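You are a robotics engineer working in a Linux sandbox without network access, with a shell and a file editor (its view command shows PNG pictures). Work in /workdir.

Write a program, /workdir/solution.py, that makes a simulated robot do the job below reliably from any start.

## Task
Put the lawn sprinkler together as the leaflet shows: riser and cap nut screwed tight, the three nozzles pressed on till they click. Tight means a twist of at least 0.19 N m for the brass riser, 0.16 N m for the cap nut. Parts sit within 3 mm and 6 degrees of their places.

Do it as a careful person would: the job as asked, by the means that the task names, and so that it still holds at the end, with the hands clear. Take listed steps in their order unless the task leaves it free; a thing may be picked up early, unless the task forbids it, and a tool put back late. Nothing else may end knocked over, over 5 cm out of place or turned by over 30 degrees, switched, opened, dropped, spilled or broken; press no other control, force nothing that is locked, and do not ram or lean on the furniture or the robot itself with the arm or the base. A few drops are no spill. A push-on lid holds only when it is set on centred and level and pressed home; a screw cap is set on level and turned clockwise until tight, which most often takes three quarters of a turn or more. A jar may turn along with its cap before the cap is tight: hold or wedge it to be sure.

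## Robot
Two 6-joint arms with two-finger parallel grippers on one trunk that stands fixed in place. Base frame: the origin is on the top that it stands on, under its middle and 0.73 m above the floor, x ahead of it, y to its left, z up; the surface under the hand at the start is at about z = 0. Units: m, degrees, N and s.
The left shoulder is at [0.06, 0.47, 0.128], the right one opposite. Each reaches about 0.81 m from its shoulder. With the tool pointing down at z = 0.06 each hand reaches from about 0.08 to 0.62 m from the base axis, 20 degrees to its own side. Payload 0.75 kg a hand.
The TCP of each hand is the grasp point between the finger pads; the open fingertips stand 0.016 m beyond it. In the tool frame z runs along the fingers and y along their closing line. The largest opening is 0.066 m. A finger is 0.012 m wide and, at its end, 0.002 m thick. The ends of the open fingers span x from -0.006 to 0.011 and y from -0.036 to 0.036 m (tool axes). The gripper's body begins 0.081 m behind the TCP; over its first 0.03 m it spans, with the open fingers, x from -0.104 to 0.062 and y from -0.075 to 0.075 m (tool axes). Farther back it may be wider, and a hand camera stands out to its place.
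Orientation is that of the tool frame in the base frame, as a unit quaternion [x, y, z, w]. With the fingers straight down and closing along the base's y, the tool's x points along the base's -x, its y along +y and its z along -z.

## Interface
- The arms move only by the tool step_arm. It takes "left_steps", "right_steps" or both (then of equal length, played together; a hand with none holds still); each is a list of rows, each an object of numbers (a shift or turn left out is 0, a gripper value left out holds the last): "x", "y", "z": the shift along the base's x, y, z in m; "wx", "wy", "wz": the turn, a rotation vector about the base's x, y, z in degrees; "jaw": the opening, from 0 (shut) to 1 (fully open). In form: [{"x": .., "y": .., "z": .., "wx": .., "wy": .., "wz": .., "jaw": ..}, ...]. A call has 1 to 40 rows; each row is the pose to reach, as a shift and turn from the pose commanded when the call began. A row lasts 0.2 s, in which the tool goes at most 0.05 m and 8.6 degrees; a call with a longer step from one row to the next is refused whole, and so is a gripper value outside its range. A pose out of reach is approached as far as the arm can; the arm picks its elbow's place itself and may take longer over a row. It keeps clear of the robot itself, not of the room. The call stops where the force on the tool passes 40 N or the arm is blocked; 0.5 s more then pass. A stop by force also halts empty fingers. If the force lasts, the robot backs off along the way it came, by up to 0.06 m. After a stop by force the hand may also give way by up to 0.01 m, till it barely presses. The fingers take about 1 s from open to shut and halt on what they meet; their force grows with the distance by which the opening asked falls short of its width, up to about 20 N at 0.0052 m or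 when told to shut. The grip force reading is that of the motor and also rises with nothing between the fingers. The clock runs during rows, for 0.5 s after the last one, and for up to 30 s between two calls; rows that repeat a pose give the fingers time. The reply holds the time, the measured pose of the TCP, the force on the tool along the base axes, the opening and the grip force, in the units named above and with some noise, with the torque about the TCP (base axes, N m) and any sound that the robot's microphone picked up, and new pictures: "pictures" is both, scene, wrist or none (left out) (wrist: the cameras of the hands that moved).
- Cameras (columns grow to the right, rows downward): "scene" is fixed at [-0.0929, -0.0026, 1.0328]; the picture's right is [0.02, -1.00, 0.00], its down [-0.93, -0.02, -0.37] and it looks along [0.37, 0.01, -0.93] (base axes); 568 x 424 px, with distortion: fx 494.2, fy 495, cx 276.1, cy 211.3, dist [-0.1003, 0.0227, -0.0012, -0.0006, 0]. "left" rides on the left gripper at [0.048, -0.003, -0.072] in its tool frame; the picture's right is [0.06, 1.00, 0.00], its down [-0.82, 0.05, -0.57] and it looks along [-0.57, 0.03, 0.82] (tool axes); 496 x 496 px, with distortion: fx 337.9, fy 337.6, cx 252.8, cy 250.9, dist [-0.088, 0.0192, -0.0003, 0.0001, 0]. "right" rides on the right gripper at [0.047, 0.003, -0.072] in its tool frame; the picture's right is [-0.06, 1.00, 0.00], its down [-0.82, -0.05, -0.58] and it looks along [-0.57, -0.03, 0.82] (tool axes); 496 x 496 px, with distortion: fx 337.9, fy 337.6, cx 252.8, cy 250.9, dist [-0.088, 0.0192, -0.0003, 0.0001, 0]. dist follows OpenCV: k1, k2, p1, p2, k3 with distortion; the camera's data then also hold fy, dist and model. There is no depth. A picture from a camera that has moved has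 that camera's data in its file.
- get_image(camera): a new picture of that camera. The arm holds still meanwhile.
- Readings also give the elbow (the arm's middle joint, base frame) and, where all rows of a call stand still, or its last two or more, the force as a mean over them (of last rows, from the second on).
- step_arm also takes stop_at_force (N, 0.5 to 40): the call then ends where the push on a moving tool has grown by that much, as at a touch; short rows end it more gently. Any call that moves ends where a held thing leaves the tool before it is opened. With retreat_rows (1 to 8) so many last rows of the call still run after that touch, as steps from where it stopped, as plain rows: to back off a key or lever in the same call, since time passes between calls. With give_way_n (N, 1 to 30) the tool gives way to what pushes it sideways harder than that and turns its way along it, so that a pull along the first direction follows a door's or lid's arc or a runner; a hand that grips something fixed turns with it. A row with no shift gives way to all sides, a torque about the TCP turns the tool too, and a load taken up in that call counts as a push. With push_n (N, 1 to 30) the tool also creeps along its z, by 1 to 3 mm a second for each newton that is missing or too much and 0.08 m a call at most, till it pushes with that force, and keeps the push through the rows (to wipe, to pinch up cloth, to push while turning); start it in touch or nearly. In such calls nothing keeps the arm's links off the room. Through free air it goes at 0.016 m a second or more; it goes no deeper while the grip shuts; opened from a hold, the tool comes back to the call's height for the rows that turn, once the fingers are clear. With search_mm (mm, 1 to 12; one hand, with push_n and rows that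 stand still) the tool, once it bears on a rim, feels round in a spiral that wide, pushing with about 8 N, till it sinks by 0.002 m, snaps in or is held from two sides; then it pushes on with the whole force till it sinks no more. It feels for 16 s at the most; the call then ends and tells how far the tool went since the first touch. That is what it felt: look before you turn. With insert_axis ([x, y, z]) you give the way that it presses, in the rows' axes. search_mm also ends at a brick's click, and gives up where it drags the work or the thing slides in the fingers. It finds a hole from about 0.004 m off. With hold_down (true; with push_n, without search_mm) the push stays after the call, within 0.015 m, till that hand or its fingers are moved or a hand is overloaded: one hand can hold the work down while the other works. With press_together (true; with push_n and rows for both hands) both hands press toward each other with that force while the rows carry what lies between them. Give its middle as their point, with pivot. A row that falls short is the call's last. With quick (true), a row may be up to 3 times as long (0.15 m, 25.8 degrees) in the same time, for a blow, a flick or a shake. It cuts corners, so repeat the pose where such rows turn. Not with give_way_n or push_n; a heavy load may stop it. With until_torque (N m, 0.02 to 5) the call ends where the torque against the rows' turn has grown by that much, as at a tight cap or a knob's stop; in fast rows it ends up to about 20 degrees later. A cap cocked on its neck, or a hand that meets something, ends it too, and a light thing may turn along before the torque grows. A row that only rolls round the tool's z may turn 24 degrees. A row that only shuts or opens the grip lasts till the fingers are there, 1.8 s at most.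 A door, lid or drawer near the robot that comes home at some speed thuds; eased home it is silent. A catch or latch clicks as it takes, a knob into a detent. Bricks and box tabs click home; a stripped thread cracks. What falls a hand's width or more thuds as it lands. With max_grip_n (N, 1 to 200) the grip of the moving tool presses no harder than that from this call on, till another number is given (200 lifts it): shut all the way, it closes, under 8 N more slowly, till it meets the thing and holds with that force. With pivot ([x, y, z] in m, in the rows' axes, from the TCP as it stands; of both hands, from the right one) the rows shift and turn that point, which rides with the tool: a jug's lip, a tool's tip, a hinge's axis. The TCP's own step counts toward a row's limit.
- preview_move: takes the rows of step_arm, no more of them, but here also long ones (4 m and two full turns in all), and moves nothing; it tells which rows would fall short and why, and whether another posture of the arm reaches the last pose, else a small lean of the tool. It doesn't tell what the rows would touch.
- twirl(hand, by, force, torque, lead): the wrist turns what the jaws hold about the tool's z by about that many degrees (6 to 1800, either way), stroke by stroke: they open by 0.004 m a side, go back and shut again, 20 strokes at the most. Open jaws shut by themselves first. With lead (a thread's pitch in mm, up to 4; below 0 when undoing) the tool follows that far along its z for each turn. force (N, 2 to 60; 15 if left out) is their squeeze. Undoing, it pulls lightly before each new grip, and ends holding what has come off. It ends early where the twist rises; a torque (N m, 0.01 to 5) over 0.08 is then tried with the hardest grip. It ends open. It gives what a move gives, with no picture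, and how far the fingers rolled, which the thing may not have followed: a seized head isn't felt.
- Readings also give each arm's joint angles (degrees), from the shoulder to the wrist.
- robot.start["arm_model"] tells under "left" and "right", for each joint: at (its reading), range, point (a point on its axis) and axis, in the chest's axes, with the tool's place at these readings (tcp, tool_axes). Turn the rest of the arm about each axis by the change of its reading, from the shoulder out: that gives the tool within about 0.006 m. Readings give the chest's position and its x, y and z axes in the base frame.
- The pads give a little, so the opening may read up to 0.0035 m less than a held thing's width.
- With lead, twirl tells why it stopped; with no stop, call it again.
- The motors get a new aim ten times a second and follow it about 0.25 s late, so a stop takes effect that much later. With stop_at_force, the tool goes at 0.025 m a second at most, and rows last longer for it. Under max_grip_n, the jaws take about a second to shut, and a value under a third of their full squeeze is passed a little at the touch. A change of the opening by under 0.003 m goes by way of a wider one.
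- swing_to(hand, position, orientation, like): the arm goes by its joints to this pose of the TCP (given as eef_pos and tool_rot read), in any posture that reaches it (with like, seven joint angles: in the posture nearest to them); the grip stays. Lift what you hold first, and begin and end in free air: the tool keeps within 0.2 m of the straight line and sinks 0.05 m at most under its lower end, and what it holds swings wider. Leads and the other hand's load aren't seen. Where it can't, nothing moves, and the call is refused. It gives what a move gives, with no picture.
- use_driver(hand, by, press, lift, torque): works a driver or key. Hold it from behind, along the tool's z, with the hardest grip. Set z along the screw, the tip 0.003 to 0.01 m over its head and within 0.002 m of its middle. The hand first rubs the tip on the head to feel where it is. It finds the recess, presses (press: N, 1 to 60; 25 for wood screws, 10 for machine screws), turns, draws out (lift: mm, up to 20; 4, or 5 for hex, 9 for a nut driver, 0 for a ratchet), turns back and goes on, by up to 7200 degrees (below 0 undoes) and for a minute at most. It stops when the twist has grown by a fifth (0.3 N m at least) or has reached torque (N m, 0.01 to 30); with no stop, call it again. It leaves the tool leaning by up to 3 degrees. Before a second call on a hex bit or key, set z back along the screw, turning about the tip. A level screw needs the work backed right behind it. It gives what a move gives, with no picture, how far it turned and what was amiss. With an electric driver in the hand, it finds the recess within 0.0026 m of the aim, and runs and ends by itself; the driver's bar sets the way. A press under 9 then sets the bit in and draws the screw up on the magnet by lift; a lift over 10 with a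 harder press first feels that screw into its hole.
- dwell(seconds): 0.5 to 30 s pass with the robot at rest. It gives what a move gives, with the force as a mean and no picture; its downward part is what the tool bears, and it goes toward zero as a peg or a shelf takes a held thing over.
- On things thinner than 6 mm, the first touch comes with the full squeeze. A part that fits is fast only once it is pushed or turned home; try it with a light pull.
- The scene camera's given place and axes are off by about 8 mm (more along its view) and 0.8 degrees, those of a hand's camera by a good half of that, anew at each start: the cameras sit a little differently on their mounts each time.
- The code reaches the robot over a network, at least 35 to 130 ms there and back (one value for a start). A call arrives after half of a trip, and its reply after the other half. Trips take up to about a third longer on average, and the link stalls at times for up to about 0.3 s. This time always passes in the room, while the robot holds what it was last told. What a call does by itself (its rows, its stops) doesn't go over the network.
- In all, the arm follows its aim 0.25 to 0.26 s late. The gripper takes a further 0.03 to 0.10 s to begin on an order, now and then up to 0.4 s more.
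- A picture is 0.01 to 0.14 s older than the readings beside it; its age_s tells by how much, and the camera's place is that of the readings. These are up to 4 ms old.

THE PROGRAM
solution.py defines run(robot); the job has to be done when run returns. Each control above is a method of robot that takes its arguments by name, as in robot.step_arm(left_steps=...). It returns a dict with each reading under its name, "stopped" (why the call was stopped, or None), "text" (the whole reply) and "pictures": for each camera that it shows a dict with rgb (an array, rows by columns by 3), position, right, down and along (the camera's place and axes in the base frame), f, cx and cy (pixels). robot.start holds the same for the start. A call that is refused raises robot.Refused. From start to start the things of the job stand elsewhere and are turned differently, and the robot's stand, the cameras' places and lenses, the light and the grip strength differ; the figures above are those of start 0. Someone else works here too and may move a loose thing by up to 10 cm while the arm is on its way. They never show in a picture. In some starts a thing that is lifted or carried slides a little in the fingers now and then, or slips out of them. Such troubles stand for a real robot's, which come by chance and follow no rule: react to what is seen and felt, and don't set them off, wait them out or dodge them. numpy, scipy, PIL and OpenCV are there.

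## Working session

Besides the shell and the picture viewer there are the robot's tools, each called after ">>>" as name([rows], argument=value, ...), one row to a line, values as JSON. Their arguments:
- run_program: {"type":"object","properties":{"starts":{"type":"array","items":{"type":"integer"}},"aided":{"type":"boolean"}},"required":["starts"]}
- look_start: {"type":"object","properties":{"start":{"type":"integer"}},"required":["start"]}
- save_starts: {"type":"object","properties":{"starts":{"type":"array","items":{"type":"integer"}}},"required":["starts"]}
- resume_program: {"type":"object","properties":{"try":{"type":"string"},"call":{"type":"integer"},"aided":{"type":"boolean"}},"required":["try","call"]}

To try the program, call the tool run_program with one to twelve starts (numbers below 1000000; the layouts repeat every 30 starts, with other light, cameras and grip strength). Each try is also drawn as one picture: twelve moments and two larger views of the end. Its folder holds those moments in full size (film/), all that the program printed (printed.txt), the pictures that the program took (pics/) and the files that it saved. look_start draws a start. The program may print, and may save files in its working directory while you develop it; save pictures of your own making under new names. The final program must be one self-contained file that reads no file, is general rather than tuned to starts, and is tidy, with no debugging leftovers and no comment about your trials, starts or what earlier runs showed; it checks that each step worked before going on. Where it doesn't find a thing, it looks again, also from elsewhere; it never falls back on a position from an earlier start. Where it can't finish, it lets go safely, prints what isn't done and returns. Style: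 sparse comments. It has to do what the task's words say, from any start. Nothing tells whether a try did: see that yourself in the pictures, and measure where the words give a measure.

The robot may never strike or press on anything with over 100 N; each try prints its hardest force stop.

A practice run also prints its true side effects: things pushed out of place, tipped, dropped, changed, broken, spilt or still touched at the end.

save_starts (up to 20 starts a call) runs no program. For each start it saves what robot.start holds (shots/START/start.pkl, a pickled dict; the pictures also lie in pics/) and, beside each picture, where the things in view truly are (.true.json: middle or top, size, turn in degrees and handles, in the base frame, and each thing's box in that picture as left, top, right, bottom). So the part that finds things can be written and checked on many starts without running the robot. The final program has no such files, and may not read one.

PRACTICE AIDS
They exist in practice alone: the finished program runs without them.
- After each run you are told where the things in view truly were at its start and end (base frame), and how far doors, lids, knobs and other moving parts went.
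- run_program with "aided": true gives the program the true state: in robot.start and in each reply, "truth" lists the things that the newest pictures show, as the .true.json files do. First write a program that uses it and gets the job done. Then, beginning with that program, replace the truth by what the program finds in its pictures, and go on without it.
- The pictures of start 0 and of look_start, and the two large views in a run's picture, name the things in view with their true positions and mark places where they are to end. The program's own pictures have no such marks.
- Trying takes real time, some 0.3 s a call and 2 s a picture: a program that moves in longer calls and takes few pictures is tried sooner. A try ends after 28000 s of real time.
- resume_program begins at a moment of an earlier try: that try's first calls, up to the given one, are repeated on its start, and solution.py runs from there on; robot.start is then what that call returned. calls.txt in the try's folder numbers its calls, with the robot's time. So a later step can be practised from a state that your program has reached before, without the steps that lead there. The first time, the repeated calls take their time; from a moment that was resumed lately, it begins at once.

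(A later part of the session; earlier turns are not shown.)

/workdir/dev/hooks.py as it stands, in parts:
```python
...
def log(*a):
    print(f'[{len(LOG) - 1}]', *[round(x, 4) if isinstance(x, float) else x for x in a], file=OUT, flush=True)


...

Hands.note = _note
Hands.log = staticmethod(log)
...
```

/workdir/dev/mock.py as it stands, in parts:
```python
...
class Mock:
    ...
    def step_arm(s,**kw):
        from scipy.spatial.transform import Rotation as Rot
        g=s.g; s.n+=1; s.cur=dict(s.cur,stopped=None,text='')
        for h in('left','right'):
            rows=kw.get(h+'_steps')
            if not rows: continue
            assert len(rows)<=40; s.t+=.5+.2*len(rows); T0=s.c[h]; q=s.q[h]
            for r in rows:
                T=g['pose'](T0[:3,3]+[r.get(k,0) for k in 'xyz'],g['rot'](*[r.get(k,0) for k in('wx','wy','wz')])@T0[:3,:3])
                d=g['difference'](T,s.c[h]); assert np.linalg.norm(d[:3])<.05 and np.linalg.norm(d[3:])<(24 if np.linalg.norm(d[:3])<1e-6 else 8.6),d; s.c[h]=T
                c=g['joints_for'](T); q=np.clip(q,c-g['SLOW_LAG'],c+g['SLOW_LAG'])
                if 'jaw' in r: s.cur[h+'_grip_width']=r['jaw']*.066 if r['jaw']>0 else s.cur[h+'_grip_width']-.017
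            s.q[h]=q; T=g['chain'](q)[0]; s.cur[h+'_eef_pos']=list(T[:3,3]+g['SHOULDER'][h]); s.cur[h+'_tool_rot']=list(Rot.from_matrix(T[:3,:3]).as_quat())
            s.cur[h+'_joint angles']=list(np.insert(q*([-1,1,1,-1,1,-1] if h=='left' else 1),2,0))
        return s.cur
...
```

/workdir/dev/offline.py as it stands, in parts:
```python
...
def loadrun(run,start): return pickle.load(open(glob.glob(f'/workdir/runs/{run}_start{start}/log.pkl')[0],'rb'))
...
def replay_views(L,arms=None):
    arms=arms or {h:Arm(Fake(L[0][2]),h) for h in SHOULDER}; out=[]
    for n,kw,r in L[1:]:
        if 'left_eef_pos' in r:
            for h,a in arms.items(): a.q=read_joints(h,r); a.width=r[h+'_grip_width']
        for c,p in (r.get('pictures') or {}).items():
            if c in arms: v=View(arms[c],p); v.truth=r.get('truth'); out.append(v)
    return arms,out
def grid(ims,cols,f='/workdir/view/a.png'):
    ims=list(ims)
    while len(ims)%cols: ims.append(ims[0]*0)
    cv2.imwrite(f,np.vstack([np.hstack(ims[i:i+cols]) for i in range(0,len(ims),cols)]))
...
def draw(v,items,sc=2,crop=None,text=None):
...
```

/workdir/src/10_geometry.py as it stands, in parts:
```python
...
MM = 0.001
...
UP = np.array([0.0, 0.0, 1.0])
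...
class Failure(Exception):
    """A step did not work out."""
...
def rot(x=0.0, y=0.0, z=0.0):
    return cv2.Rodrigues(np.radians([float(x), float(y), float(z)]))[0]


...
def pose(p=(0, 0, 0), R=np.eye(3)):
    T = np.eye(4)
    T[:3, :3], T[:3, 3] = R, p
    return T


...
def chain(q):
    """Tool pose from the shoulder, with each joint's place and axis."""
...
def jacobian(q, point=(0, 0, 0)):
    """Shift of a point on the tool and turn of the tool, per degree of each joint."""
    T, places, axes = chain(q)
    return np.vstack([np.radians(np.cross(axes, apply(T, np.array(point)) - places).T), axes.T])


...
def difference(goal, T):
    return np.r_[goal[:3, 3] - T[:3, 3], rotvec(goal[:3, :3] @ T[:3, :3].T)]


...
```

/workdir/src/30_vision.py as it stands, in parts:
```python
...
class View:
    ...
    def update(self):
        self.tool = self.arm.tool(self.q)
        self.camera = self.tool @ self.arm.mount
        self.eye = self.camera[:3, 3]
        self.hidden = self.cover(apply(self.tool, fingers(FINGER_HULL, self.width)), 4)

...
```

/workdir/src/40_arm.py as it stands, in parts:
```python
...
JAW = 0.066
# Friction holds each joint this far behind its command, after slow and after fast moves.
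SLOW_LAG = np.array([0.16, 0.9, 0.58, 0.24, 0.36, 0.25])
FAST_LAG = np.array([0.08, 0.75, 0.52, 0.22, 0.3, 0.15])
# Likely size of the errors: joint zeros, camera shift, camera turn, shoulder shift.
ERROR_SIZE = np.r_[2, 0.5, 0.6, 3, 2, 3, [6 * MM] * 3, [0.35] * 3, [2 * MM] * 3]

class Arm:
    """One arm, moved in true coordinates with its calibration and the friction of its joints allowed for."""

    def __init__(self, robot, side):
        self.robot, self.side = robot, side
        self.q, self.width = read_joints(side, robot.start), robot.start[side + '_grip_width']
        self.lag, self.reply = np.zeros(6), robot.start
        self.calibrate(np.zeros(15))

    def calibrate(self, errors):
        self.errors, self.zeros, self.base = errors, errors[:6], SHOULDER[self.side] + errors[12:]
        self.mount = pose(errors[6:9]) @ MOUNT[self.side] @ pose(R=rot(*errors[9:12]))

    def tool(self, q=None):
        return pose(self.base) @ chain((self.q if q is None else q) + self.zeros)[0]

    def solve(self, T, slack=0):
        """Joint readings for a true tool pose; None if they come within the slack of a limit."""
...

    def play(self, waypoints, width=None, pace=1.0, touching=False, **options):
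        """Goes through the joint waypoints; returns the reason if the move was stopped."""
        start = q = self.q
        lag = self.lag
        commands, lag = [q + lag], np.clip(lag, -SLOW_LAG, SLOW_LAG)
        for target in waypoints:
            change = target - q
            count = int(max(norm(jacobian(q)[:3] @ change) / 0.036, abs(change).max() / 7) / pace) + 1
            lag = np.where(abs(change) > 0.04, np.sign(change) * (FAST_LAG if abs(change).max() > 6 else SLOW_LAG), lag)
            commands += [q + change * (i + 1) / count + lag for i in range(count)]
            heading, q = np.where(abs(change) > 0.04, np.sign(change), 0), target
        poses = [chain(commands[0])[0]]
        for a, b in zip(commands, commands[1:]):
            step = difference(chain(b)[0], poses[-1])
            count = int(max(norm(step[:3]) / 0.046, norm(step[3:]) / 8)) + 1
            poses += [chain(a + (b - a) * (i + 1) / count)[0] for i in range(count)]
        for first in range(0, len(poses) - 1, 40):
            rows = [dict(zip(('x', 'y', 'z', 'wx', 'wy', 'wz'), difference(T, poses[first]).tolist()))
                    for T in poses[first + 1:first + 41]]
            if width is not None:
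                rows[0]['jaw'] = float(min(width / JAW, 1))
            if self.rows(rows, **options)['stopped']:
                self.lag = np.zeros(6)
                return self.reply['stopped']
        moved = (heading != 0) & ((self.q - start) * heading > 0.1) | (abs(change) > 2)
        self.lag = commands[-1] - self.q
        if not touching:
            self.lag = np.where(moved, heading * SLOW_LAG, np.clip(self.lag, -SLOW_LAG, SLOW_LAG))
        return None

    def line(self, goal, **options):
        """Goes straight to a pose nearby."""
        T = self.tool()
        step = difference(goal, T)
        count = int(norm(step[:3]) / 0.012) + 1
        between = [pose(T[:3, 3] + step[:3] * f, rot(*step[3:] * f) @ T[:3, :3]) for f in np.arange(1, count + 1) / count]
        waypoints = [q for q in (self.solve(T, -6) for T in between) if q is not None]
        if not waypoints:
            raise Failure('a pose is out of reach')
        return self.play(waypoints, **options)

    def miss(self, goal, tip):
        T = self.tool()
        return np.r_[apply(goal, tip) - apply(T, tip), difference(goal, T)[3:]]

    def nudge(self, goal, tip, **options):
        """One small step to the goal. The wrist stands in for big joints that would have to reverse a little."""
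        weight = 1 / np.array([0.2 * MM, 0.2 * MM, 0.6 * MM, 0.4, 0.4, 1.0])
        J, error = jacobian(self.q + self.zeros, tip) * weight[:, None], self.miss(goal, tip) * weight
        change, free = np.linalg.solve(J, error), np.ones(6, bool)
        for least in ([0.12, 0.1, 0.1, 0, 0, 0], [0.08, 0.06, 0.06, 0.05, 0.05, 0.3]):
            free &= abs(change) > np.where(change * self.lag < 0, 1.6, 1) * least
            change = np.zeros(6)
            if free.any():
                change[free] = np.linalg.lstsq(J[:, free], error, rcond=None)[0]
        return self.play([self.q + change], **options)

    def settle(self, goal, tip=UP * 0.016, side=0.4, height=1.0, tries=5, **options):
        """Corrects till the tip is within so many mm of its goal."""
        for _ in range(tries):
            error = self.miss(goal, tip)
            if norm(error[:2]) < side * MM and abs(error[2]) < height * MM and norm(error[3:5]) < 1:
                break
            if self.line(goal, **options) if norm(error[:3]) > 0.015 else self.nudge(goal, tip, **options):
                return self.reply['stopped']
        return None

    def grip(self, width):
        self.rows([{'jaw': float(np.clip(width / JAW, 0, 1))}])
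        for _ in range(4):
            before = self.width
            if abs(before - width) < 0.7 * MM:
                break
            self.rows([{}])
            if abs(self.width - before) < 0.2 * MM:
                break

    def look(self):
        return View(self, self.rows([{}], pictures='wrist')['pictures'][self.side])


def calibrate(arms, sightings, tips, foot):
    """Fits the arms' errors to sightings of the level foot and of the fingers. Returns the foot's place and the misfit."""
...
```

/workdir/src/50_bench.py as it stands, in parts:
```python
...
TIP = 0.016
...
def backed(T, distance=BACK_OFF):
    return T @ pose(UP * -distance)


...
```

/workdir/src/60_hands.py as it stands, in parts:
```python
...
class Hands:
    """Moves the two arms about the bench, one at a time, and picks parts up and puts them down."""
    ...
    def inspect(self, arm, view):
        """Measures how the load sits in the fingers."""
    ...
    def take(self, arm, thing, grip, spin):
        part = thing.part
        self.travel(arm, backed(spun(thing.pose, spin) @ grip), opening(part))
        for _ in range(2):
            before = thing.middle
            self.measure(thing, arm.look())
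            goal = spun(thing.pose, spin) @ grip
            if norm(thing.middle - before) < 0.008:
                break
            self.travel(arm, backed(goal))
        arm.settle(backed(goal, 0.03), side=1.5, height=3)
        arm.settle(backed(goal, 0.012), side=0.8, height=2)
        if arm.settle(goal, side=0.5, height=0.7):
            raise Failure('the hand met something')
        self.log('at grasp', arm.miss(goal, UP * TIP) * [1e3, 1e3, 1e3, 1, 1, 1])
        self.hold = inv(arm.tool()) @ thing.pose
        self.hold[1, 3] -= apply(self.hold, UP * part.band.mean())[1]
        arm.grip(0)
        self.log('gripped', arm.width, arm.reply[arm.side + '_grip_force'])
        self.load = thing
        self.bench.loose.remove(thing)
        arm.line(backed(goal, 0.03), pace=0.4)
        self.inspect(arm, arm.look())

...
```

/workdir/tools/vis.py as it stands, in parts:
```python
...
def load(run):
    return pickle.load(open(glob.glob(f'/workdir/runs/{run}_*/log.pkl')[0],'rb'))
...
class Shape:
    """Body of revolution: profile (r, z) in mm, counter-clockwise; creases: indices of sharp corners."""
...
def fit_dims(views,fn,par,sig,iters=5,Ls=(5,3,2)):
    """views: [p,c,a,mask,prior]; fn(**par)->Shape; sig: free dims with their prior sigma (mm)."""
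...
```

View /workdir/view/a.png

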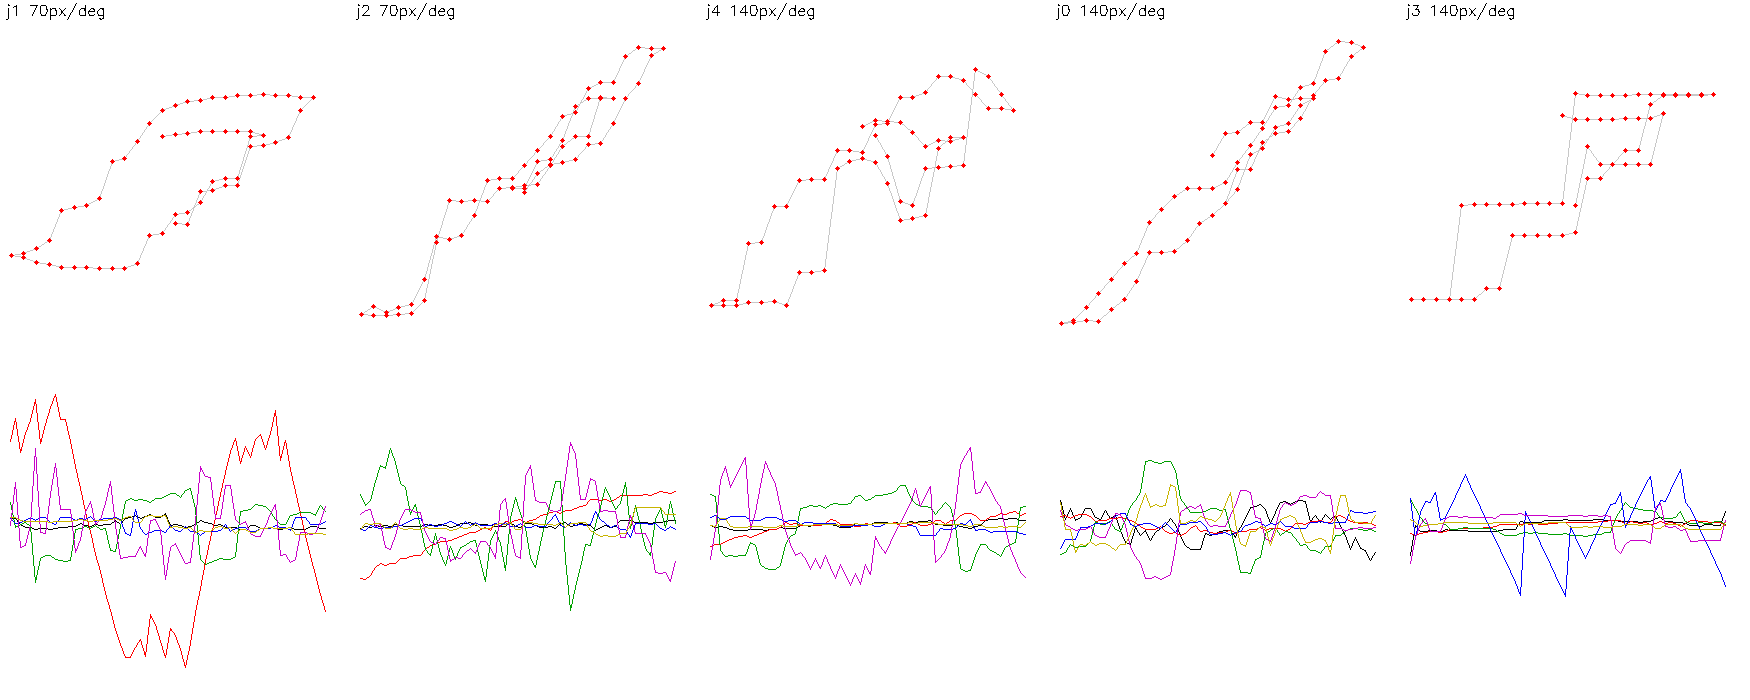

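```bash
cd /workdir; cat > /tmp/id2.py <<'E'
exec(open('/workdir/dev/offline.py').read())
np.set_printoptions(precision=2, suppress=True, linewidth=200, sign=' ', floatmode='fixed')
D=pickle.load(open('runs/010_start0/D.pkl','rb')); L=loadrun('010',0); L=L[-len(D):]
R=[]
for (tag,cs,idle,q,t),(n,kw,r) in zip(D,L):
    J=jacobian(q); J[:3]=np.degrees(J[:3]); tau=J.T@np.r_[r['right_ft_force'],r['right_ft_torque']]
    R.append((tag,cs[-1]-D[0][1][-1],q-D[0][3],tau,r['right_joint angles'][2]))
for j,a,b in ((0,8,30),(4,0,26),(3,10,34)):
    for tag,c,q,tau,x in [r for r in R if r[0]==('A',j)][a:b]: print(j,'c %5.2f'%c[j],'q',q,'tau',tau,x)
lag=np.array([r[1]-r[2] for r in R]); tau=np.array([r[3] for r in R])
for j in range(6):
    k=np.polyfit(lag[:,j],tau[:,j],1); print(j,k,np.std(tau[:,j]-np.polyval(k,lag[:,j])),np.corrcoef(lag[:,j],tau[:,j])[0,1])
E
python3 /tmp/id2.py
```

```text
0 c  0.81 q [ 0.84  0.30  0.43 -0.03  0.08  0.03] tau [ 0.17 -0.75 -0.19  0.13  0.32 -0.03] 0.0
0 c  0.90 q [ 0.85  0.30  0.43 -0.03  0.08  0.04] tau [ 0.03 -0.29 -0.14  0.10  0.10 -0.00] 0.0
0 c  0.99 q [ 1.01  0.29  0.41 -0.05 -0.02  0.06] tau [-0.38 -0.73 -1.35 -0.01 -0.65  0.02] 0.0
0 c  1.08 q [ 1.07  0.29  0.48 -0.09 -0.13  0.09] tau [-0.21 -1.41 -2.75  0.05 -1.52  0.01] 0.0
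0 c  0.99 q [ 1.11  0.28  0.49 -0.12 -0.12  0.04] tau [ 0.26  1.38  2.72  0.20  1.52  0.04] 0.0
0 c  0.90 q [ 1.11  0.29  0.39 -0.12 -0.02  0.04] tau [ 0.10  1.79  4.01  0.12  2.44  0.03] 0.0
0 c  0.81 q [ 1.04  0.31  0.29 -0.03  0.16 -0.05] tau [ 0.12  2.03  4.54 -0.07  2.79  0.01] 0.0
0 c  0.72 q [ 0.81  0.32  0.23 -0.01  0.23 -0.14] tau [-0.07  0.90  3.05 -0.16  2.06  0.00] 0.0
0 c  0.63 q [ 0.79  0.35  0.16 -0.02  0.30 -0.27] tau [-0.06  1.26  3.66 -0.14  2.40  0.00] 0.0
0 c  0.54 q [ 0.66  0.38 -0.10 -0.04  0.42 -0.38] tau [-0.03  1.26  4.04 -0.10  2.73  0.02] 0.0
0 c  0.45 q [ 0.64  0.38 -0.10 -0.03  0.42 -0.27] tau [ 0.34 -0.20  0.19  0.01  0.32 -0.02] 0.0
0 c  0.36 q [ 0.49  0.38 -0.09 -0.01  0.40 -0.29] tau [-0.00 -0.83  0.48 -0.10  1.00 -0.01] 0.0
0 c  0.27 q [ 0.37  0.36 -0.08  0.01  0.42 -0.28] tau [ 0.16 -0.53  0.48 -0.02  0.82 -0.01] 0.0
0 c  0.18 q [ 0.25  0.40 -0.09 -0.04  0.41 -0.28] tau [-0.01 -0.64  0.39 -0.09  0.82 -0.01] 0.0
0 c  0.09 q [ 0.10  0.42 -0.09 -0.00  0.38 -0.46] tau [ 0.17  0.46  1.75 -0.01  1.28  0.02] 0.0
0 c  0.00 q [ 0.07  0.40 -0.02  0.04  0.16 -0.43] tau [ 0.03 -1.30 -2.11  0.02 -0.99 -0.04] 0.0
0 c -0.09 q [ 0.07  0.43  0.22 -0.03 -0.13 -0.13] tau [ 0.05 -1.76 -2.79  0.14 -1.38 -0.01] 0.0
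0 c -0.18 q [ 0.06  0.41  0.27 -0.03 -0.16 -0.13] tau [ 0.04 -1.08 -1.28  0.12 -0.51  0.01] 0.0
0 c -0.27 q [ 0.01  0.37  0.33 -0.05 -0.18 -0.15] tau [ 0.32 -0.64 -1.36  0.24 -0.77  0.01] 0.0
0 c -0.36 q [-0.08  0.35  0.33 -0.04 -0.17 -0.15] tau [ 0.18 -0.26 -0.72  0.20 -0.51 -0.01] 0.0
0 c -0.45 q [-0.18  0.39  0.33 -0.05 -0.20 -0.19] tau [ 0.27  0.13 -0.65  0.28 -0.65  0.03] 0.0
0 c -0.54 q [-0.40  0.39  0.33 -0.01 -0.06 -0.18] tau [ 0.18  0.59  1.18 -0.06  0.58 -0.02] 0.0
4 c  0.09 q [ 0.02  0.53  0.58  0.01  0.10 -0.05] tau [-0.12  0.26  0.03 -0.17  0.07  0.01] 0.0
4 c  0.18 q [ 0.03  0.52  0.60 -0.01 -0.06 -0.05] tau [-0.08 -1.06 -3.37 -0.08 -2.22  0.00] 0.0
4 c  0.27 q [ 0.02  0.52  1.05  0.03 -0.38 -0.11] tau [-0.25 -1.16 -3.69 -0.17 -2.43  0.02] 0.0
4 c  0.36 q [ 0.03  0.49  1.10  0.03 -0.40 -0.11] tau [ 0.11  0.29 -1.31 -0.06 -1.34 -0.03] 0.0
4 c  0.45 q [ 0.05  0.48  1.09  0.00 -0.14 -0.04] tau [-0.05  1.31  0.69  0.08 -0.21  0.01] 0.0
4 c  0.54 q [ 0.05  0.46  1.09  0.01 -0.13 -0.04] tau [-0.06  0.56 -0.96  0.08 -1.14 -0.01] 0.0
4 c  0.63 q [ 0.05  0.46  1.09  0.01 -0.13 -0.04] tau [-0.01  0.84 -0.16  0.09 -0.72 -0.04] 0.0
4 c  0.72 q [ 0.05  0.45  1.09  0.01 -0.12 -0.04] tau [-0.07  1.02 -0.25  0.12 -0.89  0.02] 0.0
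4 c  0.81 q [ 0.05  0.47  0.98  0.04  0.57 -0.04] tau [-0.09  0.85  0.80 -0.13  0.27 -0.02] 0.0
4 c  0.90 q [ 0.04  0.45  1.00  0.03  0.52 -0.04] tau [ 0.16  0.08 -0.82 -0.01 -0.62  0.03] 0.0
4 c  0.99 q [ 0.05  0.43  1.16  0.03  0.39 -0.04] tau [ 0.04 -1.12 -4.20 -0.01 -2.91  0.01] 0.0
4 c  1.08 q [ 0.06  0.41  1.20  0.01  0.27 -0.04] tau [-0.08 -0.91 -3.63 -0.05 -2.50  0.03] 0.0
4 c  0.99 q [ 0.05  0.40  1.21  0.01  0.29 -0.04] tau [-0.12 -1.10 -3.68 -0.08 -2.48  0.02] 0.0
4 c  0.90 q [ 0.05  0.40  1.21  0.01  0.29 -0.04] tau [-0.25  0.43 -0.35 -0.14 -0.50 -0.03] 0.0
4 c  0.81 q [ 0.03  0.38  1.17  0.03  0.39 -0.05] tau [ 0.65  1.65  2.43  0.20  1.07 -0.00] 0.0
4 c  0.72 q [ 0.04  0.34  1.00  0.04  0.49 -0.04] tau [ 0.43  1.99  2.95  0.09  1.39  0.00] 0.0
4 c  0.63 q [ 0.04  0.36  0.93  0.04  0.52 -0.04] tau [-0.09  1.73  2.41 -0.07  1.04 -0.00] 0.0
4 c  0.54 q [ 0.03  0.35  0.91  0.04  0.52 -0.04] tau [ 0.22  1.64  2.26  0.01  0.97  0.01] 0.0
4 c  0.45 q [ 0.01  0.37  0.69  0.07  0.40 -0.06] tau [ 0.01 -0.31 -0.55 -0.06 -0.17  0.01] 0.0
4 c  0.36 q [ 0.02  0.37  0.69  0.05  0.36 -0.05] tau [ 0.06 -0.13 -0.45 -0.04 -0.19  0.00] 0.0
4 c  0.27 q [ 0.02  0.36  0.67  0.05  0.36 -0.05] tau [-0.07  1.30  2.21 -0.12  1.28 -0.01] 0.0
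4 c  0.18 q [ 0.00  0.36  0.68  0.06  0.18 -0.06] tau [ 0.06  0.41 -0.26 -0.06 -0.28 -0.00] 0.0
4 c  0.09 q [ 0.01  0.37  0.67  0.07  0.18 -0.06] tau [-0.31 -0.04 -0.69 -0.18 -0.40  0.01] 0.0
4 c  0.00 q [ 0.01  0.35  0.69  0.06 -0.02 -0.06] tau [ 0.02 -0.39 -0.99 -0.07 -0.52  0.01] 0.0
4 c -0.09 q [ 0.00  0.31  0.66  0.06 -0.01 -0.06] tau [ 0.12  0.70  1.40 -0.01  0.94 -0.02] 0.0
4 c -0.18 q [ 0.01  0.32  0.65  0.06 -0.01 -0.06] tau [ 0.16  0.82  1.30 -0.06  0.75 -0.03] 0.0
3 c  0.99 q [ 0.08  0.30  0.76  0.65 -0.39 -0.18] tau [-0.18  0.55  0.64 -0.19  0.22 -0.02] 0.0
3 c  1.08 q [ 0.09  0.31  0.75  0.66 -0.39 -0.18] tau [-0.02  0.51  0.57 -0.10  0.16 -0.01] 0.0
3 c  0.99 q [ 0.10  0.31  0.76  0.66 -0.39 -0.17] tau [-0.02  0.32  0.37 -0.14  0.09 -0.04] 0.0
3 c  0.90 q [ 0.10  0.31  0.76  0.66 -0.39 -0.17] tau [-0.14 -0.39 -1.81 -0.12 -1.33  0.00] 0.0
3 c  0.81 q [ 0.10  0.31  0.76  0.66 -0.39 -0.17] tau [-0.00 -0.21 -0.24 -0.09 -0.14 -0.03] 0.0
3 c  0.72 q [ 0.10  0.30  0.75  0.66 -0.39 -0.17] tau [ 0.51  0.15 -0.22  0.09 -0.32  0.00] 0.0
3 c  0.63 q [ 0.10  0.30  0.75  0.66 -0.39 -0.17] tau [-0.14 -0.40 -0.67 -0.12 -0.39  0.02] 0.0
3 c  0.54 q [ 0.09  0.29  0.76  0.66 -0.38 -0.18] tau [ 0.47 -0.10 -0.67  0.08 -0.57 -0.03] 0.0
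3 c  0.45 q [ 0.08  0.27  0.80  0.65 -0.41 -0.18] tau [ 0.25 -0.67 -1.77  0.26 -1.04  0.02] 0.0
3 c  0.36 q [ 0.08  0.27  0.81  0.65 -0.41 -0.18] tau [ 0.04 -1.12 -1.95  0.13 -1.00  0.05] 0.0
3 c  0.27 q [ 0.08  0.27  0.81  0.65 -0.41 -0.18] tau [ 0.29  0.08 -0.71  0.24 -0.67 -0.02] 0.0
3 c  0.18 q [ 0.08  0.27  0.81  0.65 -0.41 -0.18] tau [-0.52 -0.00 -0.70 -0.08 -0.61  0.02] 0.0
3 c  0.09 q [ 0.01  0.27  0.79  0.67 -0.42 -0.15] tau [ 0.33 -0.12 -1.48  0.27 -1.21  0.03] 0.0
3 c  0.00 q [ 0.02  0.26  0.79 -0.12 -0.40 -0.17] tau [-0.25 -0.10 -0.36  0.03 -0.38 -0.01] 0.0
3 c -0.09 q [ 0.02  0.27  0.79 -0.12 -0.41 -0.17] tau [ 0.16 -0.17 -0.30  0.08 -0.17  0.03] 0.0
3 c -0.18 q [ 0.02  0.26  0.79 -0.12 -0.40 -0.17] tau [-0.33  0.34  0.06 -0.14 -0.16  0.01] 0.0
3 c -0.27 q [ 0.02  0.27  0.79 -0.12 -0.41 -0.17] tau [ 0.06 -1.05 -2.72  0.05 -1.72 -0.01] 0.0
3 c -0.36 q [ 0.01  0.27  0.80 -0.13 -0.41 -0.17] tau [-0.18 -0.14 -0.68  0.06 -0.51  0.02] 0.0
3 c -0.45 q [ 0.00  0.27  0.81 -0.13 -0.40 -0.17] tau [-0.23 -0.36 -0.80  0.00 -0.52 -0.00] 0.0
3 c -0.54 q [ 0.00  0.27  0.81 -0.13 -0.40 -0.17] tau [ 0.22  0.90  1.31  0.19  0.60  0.03] 0.0
3 c -0.63 q [ 0.00  0.26  0.80 -0.13 -0.40 -0.17] tau [-0.38  0.63  0.88 -0.02  0.34  0.04] 0.0
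3 c -0.72 q [-0.00  0.25  0.79 -0.13 -0.39 -0.18] tau [ 0.30  0.85  1.00  0.22  0.34  0.03] 0.0
3 c -0.81 q [ 0.01  0.26  0.82 -0.81 -0.40 -0.14] tau [-0.15 -0.05 -0.25  0.05 -0.32 -0.00] 0.0
3 c -0.90 q [ 0.01  0.26  0.82 -0.81 -0.40 -0.14] tau [-0.05 -0.35 -0.81 -0.02 -0.53 -0.01] 0.0
0 [-0.39  0.00] 0.23243735198802487 -0.1149814182383621
1 [-0.81 -0.15] 1.0005979170075952 -0.3043742515169018
2 [-1.00 -0.82] 2.183906861596279 -0.11643299646356066
3 [-0.19 -0.00] 0.1221346776755127 -0.20393260986236084
4 [-2.37  0.20] 1.374033992940745 -0.3988975001102986
5 [-0.00 -0.00] 0.023151650727544024 -0.004413859008587235
```

```bash
cd /workdir; python3 - <<'E'
s=open('/workdir/src/40_arm.py').read()
a=s.index('# Friction holds'); b=s.index('# Likely size')
s=s[:a]+s[b:]
s=s.replace('''class Arm:
''','''def friction(q):
    """How far friction holds each joint behind its command."""
    return np.array([0.09, 0.2 + 1.3 * norm(chain(q)[0][:2, 3]), 0.36, 0.24, 0.23, 0.2])


class Arm:
''')
a=s.index('    def play('); b=s.index('    def line(')
s=s[:a]+'''    def play(self, waypoints, width=None, pace=1.0, touching=False, **options):
        """Goes through the joint waypoints; returns the reason if the move was stopped."""
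        start = q = self.q
        commands, lag = [q + self.lag], np.clip(self.lag, -friction(q), friction(q))
        for target in waypoints:
            change, band = target - q, friction(target)
            heading = np.sign(change) * (abs(change) > 0.04)
            lag = np.where(heading, heading * band, lag)
            count = int(max(norm(jacobian(q)[:3] @ change) / 0.036, abs(change).max() / 7) / pace) + 1
            commands += [q + change * (i + 1) / count + lag for i in range(count)]
            q = target
        poses = [chain(commands[0])[0]]
        for a, b in zip(commands, commands[1:]):
            step = difference(chain(b)[0], poses[-1])
            count = int(max(norm(step[:3]) / 0.046, norm(step[3:]) / 8)) + 1
            poses += [chain(a + (b - a) * (i + 1) / count)[0] for i in range(count)]
        for first in range(0, len(poses) - 1, 40):
            rows = [dict(zip(('x', 'y', 'z', 'wx', 'wy', 'wz'), difference(T, poses[first]).tolist()))
                    for T in poses[first + 1:first + 41]]
            if width is not None:
                rows[0]['jaw'] = float(min(width / JAW, 1))
            if self.rows(rows, **options)['stopped']:
                self.lag = np.zeros(6)
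                return self.reply['stopped']
        self.lag = commands[-1] - self.q
        if not touching:
            moved = ((self.q - start) * heading > 0.2) | (abs(change) > 2)
            self.lag = np.where(moved, heading * band, np.clip(self.lag, -band, band))
        return None

'''+s[b:]
a=s.index('    def nudge('); b=s.index('    def grip(')
s=s[:a]+'''    def nudge(self, goal, tip, **options):
        """One small step to the goal. The wrist stands in for big joints that would have to reverse a little."""
        weight = 1 / np.array([0.25 * MM, 0.25 * MM, 0.7 * MM, 0.45, 0.45, 1.5])
        J, error = jacobian(self.q + self.zeros, tip) * weight[:, None], self.miss(goal, tip) * weight
        change, free = np.linalg.solve(J, error), np.ones(6, bool)
        for backward in ([0, 0.5, 0.35, 0.6, 0, 0.8], [0.04, 0.4, 0.3, 0.5, 0.1, 0.8]):
            free &= abs(change) > np.where(change * self.lag < 0, backward, [0, 0, 0, 0.35, 0, 0.3])
            change = np.zeros(6)
            if free.any():
                change[free] = np.linalg.lstsq(J[:, free], error, rcond=None)[0]
        return self.play([self.q + change * np.where(change * self.lag < 0, 0.7, 1)], **options)

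    def approach(self, goal, tip, way=UP, side=0.7, tries=3):
        """Comes to the goal in shrinking steps against this direction, and corrects sideways to within so many mm."""
        for _ in range(12):
            error = self.miss(goal, tip)[:3]
            left = -error @ way
            off = norm(error + left * way)
            if -2.5 * MM < left < 1.0 * MM:
                tries -= 1
                if off < side * MM or tries < 0:
                    break
            stay = max(0.45 * left - 1.2 * MM, 0) if left > 0 else left * (left > -2.5 * MM)
            stay = left if off > 3 * MM + 0.4 * left and left > 0 else stay
            target = pose(way * stay) @ goal
            if self.line(target) if norm(self.miss(target, tip)[:3]) > 0.02 else self.nudge(target, tip):
                raise Failure('the hand met something: ' + self.reply['stopped'])
            self.trace(goal, tip, way)

'''+s[b:]
open('/workdir/src/40_arm.py','w').write(s)
s=open('/workdir/src/60_hands.py').read()
a=s.index("        arm.settle(backed(goal, 0.03)"); b=s.index("        self.log('at grasp'")
s=s[:a]+"        arm.approach(goal, UP * TIP, -goal[:3, 2], side=1.0, tries=2)\n"+s[b:]
open('/workdir/src/60_hands.py','w').write(s)
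s=open('/workdir/dev/hooks.py').read()
s=s.replace("Hands.note = _note","""def _trace(self, goal, tip, way):
    e = self.miss(goal, tip); u = rot(z=-self.q[0]); left = -e[:3] @ way
    log('   step left %.1f' % (left * 1e3), 'side', (u @ (e[:3] + left * way))[:2] * 1e3, 'turn', u @ e[3:])


Arm.trace = _trace
Hands.note = _note""")
open('/workdir/dev/hooks.py','w').write(s)
s=open('/workdir/dev/mock.py').read()
s=s.replace("g['SLOW_LAG']","g['friction'](c)")
open('/workdir/dev/mock.py','w').write(s)
E
cat > /tmp/ris.py <<'E'
exec(open('/workdir/dev/offline.py').read())
import importlib.util; sp=importlib.util.spec_from_file_location('vis','/workdir/tools/vis.py'); vis=importlib.util.module_from_spec(sp); sp.loader.exec_module(vis)
L=loadrun('009',7); st=pickle.load(open('runs/009_start7/state_riser_on.pkl','rb'))
arms,V=replay_views(L)
for a,(e,l) in zip(arms.values(),st['arms']): a.calibrate(e)
idx=[i for i,(n,kw,r) in enumerate(L) if i and r.get('pictures')]; W=[]
for i,v in zip(idx,V):
    v.update()
    if i in (70,77,80,87,91):
        T=pose([.354,-.3367,.012]) if i==70 else v.tool@st['hold']; C=inv(v.camera)@T
        W.append([L[i][2]['pictures']['right'],C[:3,3].copy(),C[:3,2].copy(),None,[.002,.002,.002,.03,.03]])
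def riser(r=25.3,z1=22,z2=25.8,rs=6.5,z3=65,z3b=66.5,rt=5.0,z4=78,r5=4.3,H=79): return vis.Shape([(0,0),(r,0),(r,z1),(rs,z2),(rs,z3),(rt,z3b),(rt,z4),(r5,H),(0,H)],creases=(2,3,4,7))
import inspect; par={k:v.default for k,v in inspect.signature(riser).parameters.items()}
par,infos=vis.fit_dims(W,riser,par,dict(r=.1,z1=2,z2=3,rs=1,z3=3,z3b=3,rt=1,r5=1,H=.3),7,(7,4,2))
vis.grid([vis.draw(w[0],i,3,(130,60,380,496)) for w,i in zip(W[:3],infos)],3)
E
python3 /tmp/ris.py
```

```text
{'r': (25.46, 0.05), 'z1': (23.48, 0.06), 'z2': (28.26, 0.07), 'rs': (6.85, 0.01), 'z3': (67.41, 0.11), 'z3b': (66.5, 3.0), 'rt': (4.78, 0.05), 'r5': (3.8, 0.04), 'H': (79.27, 0.13)}
```

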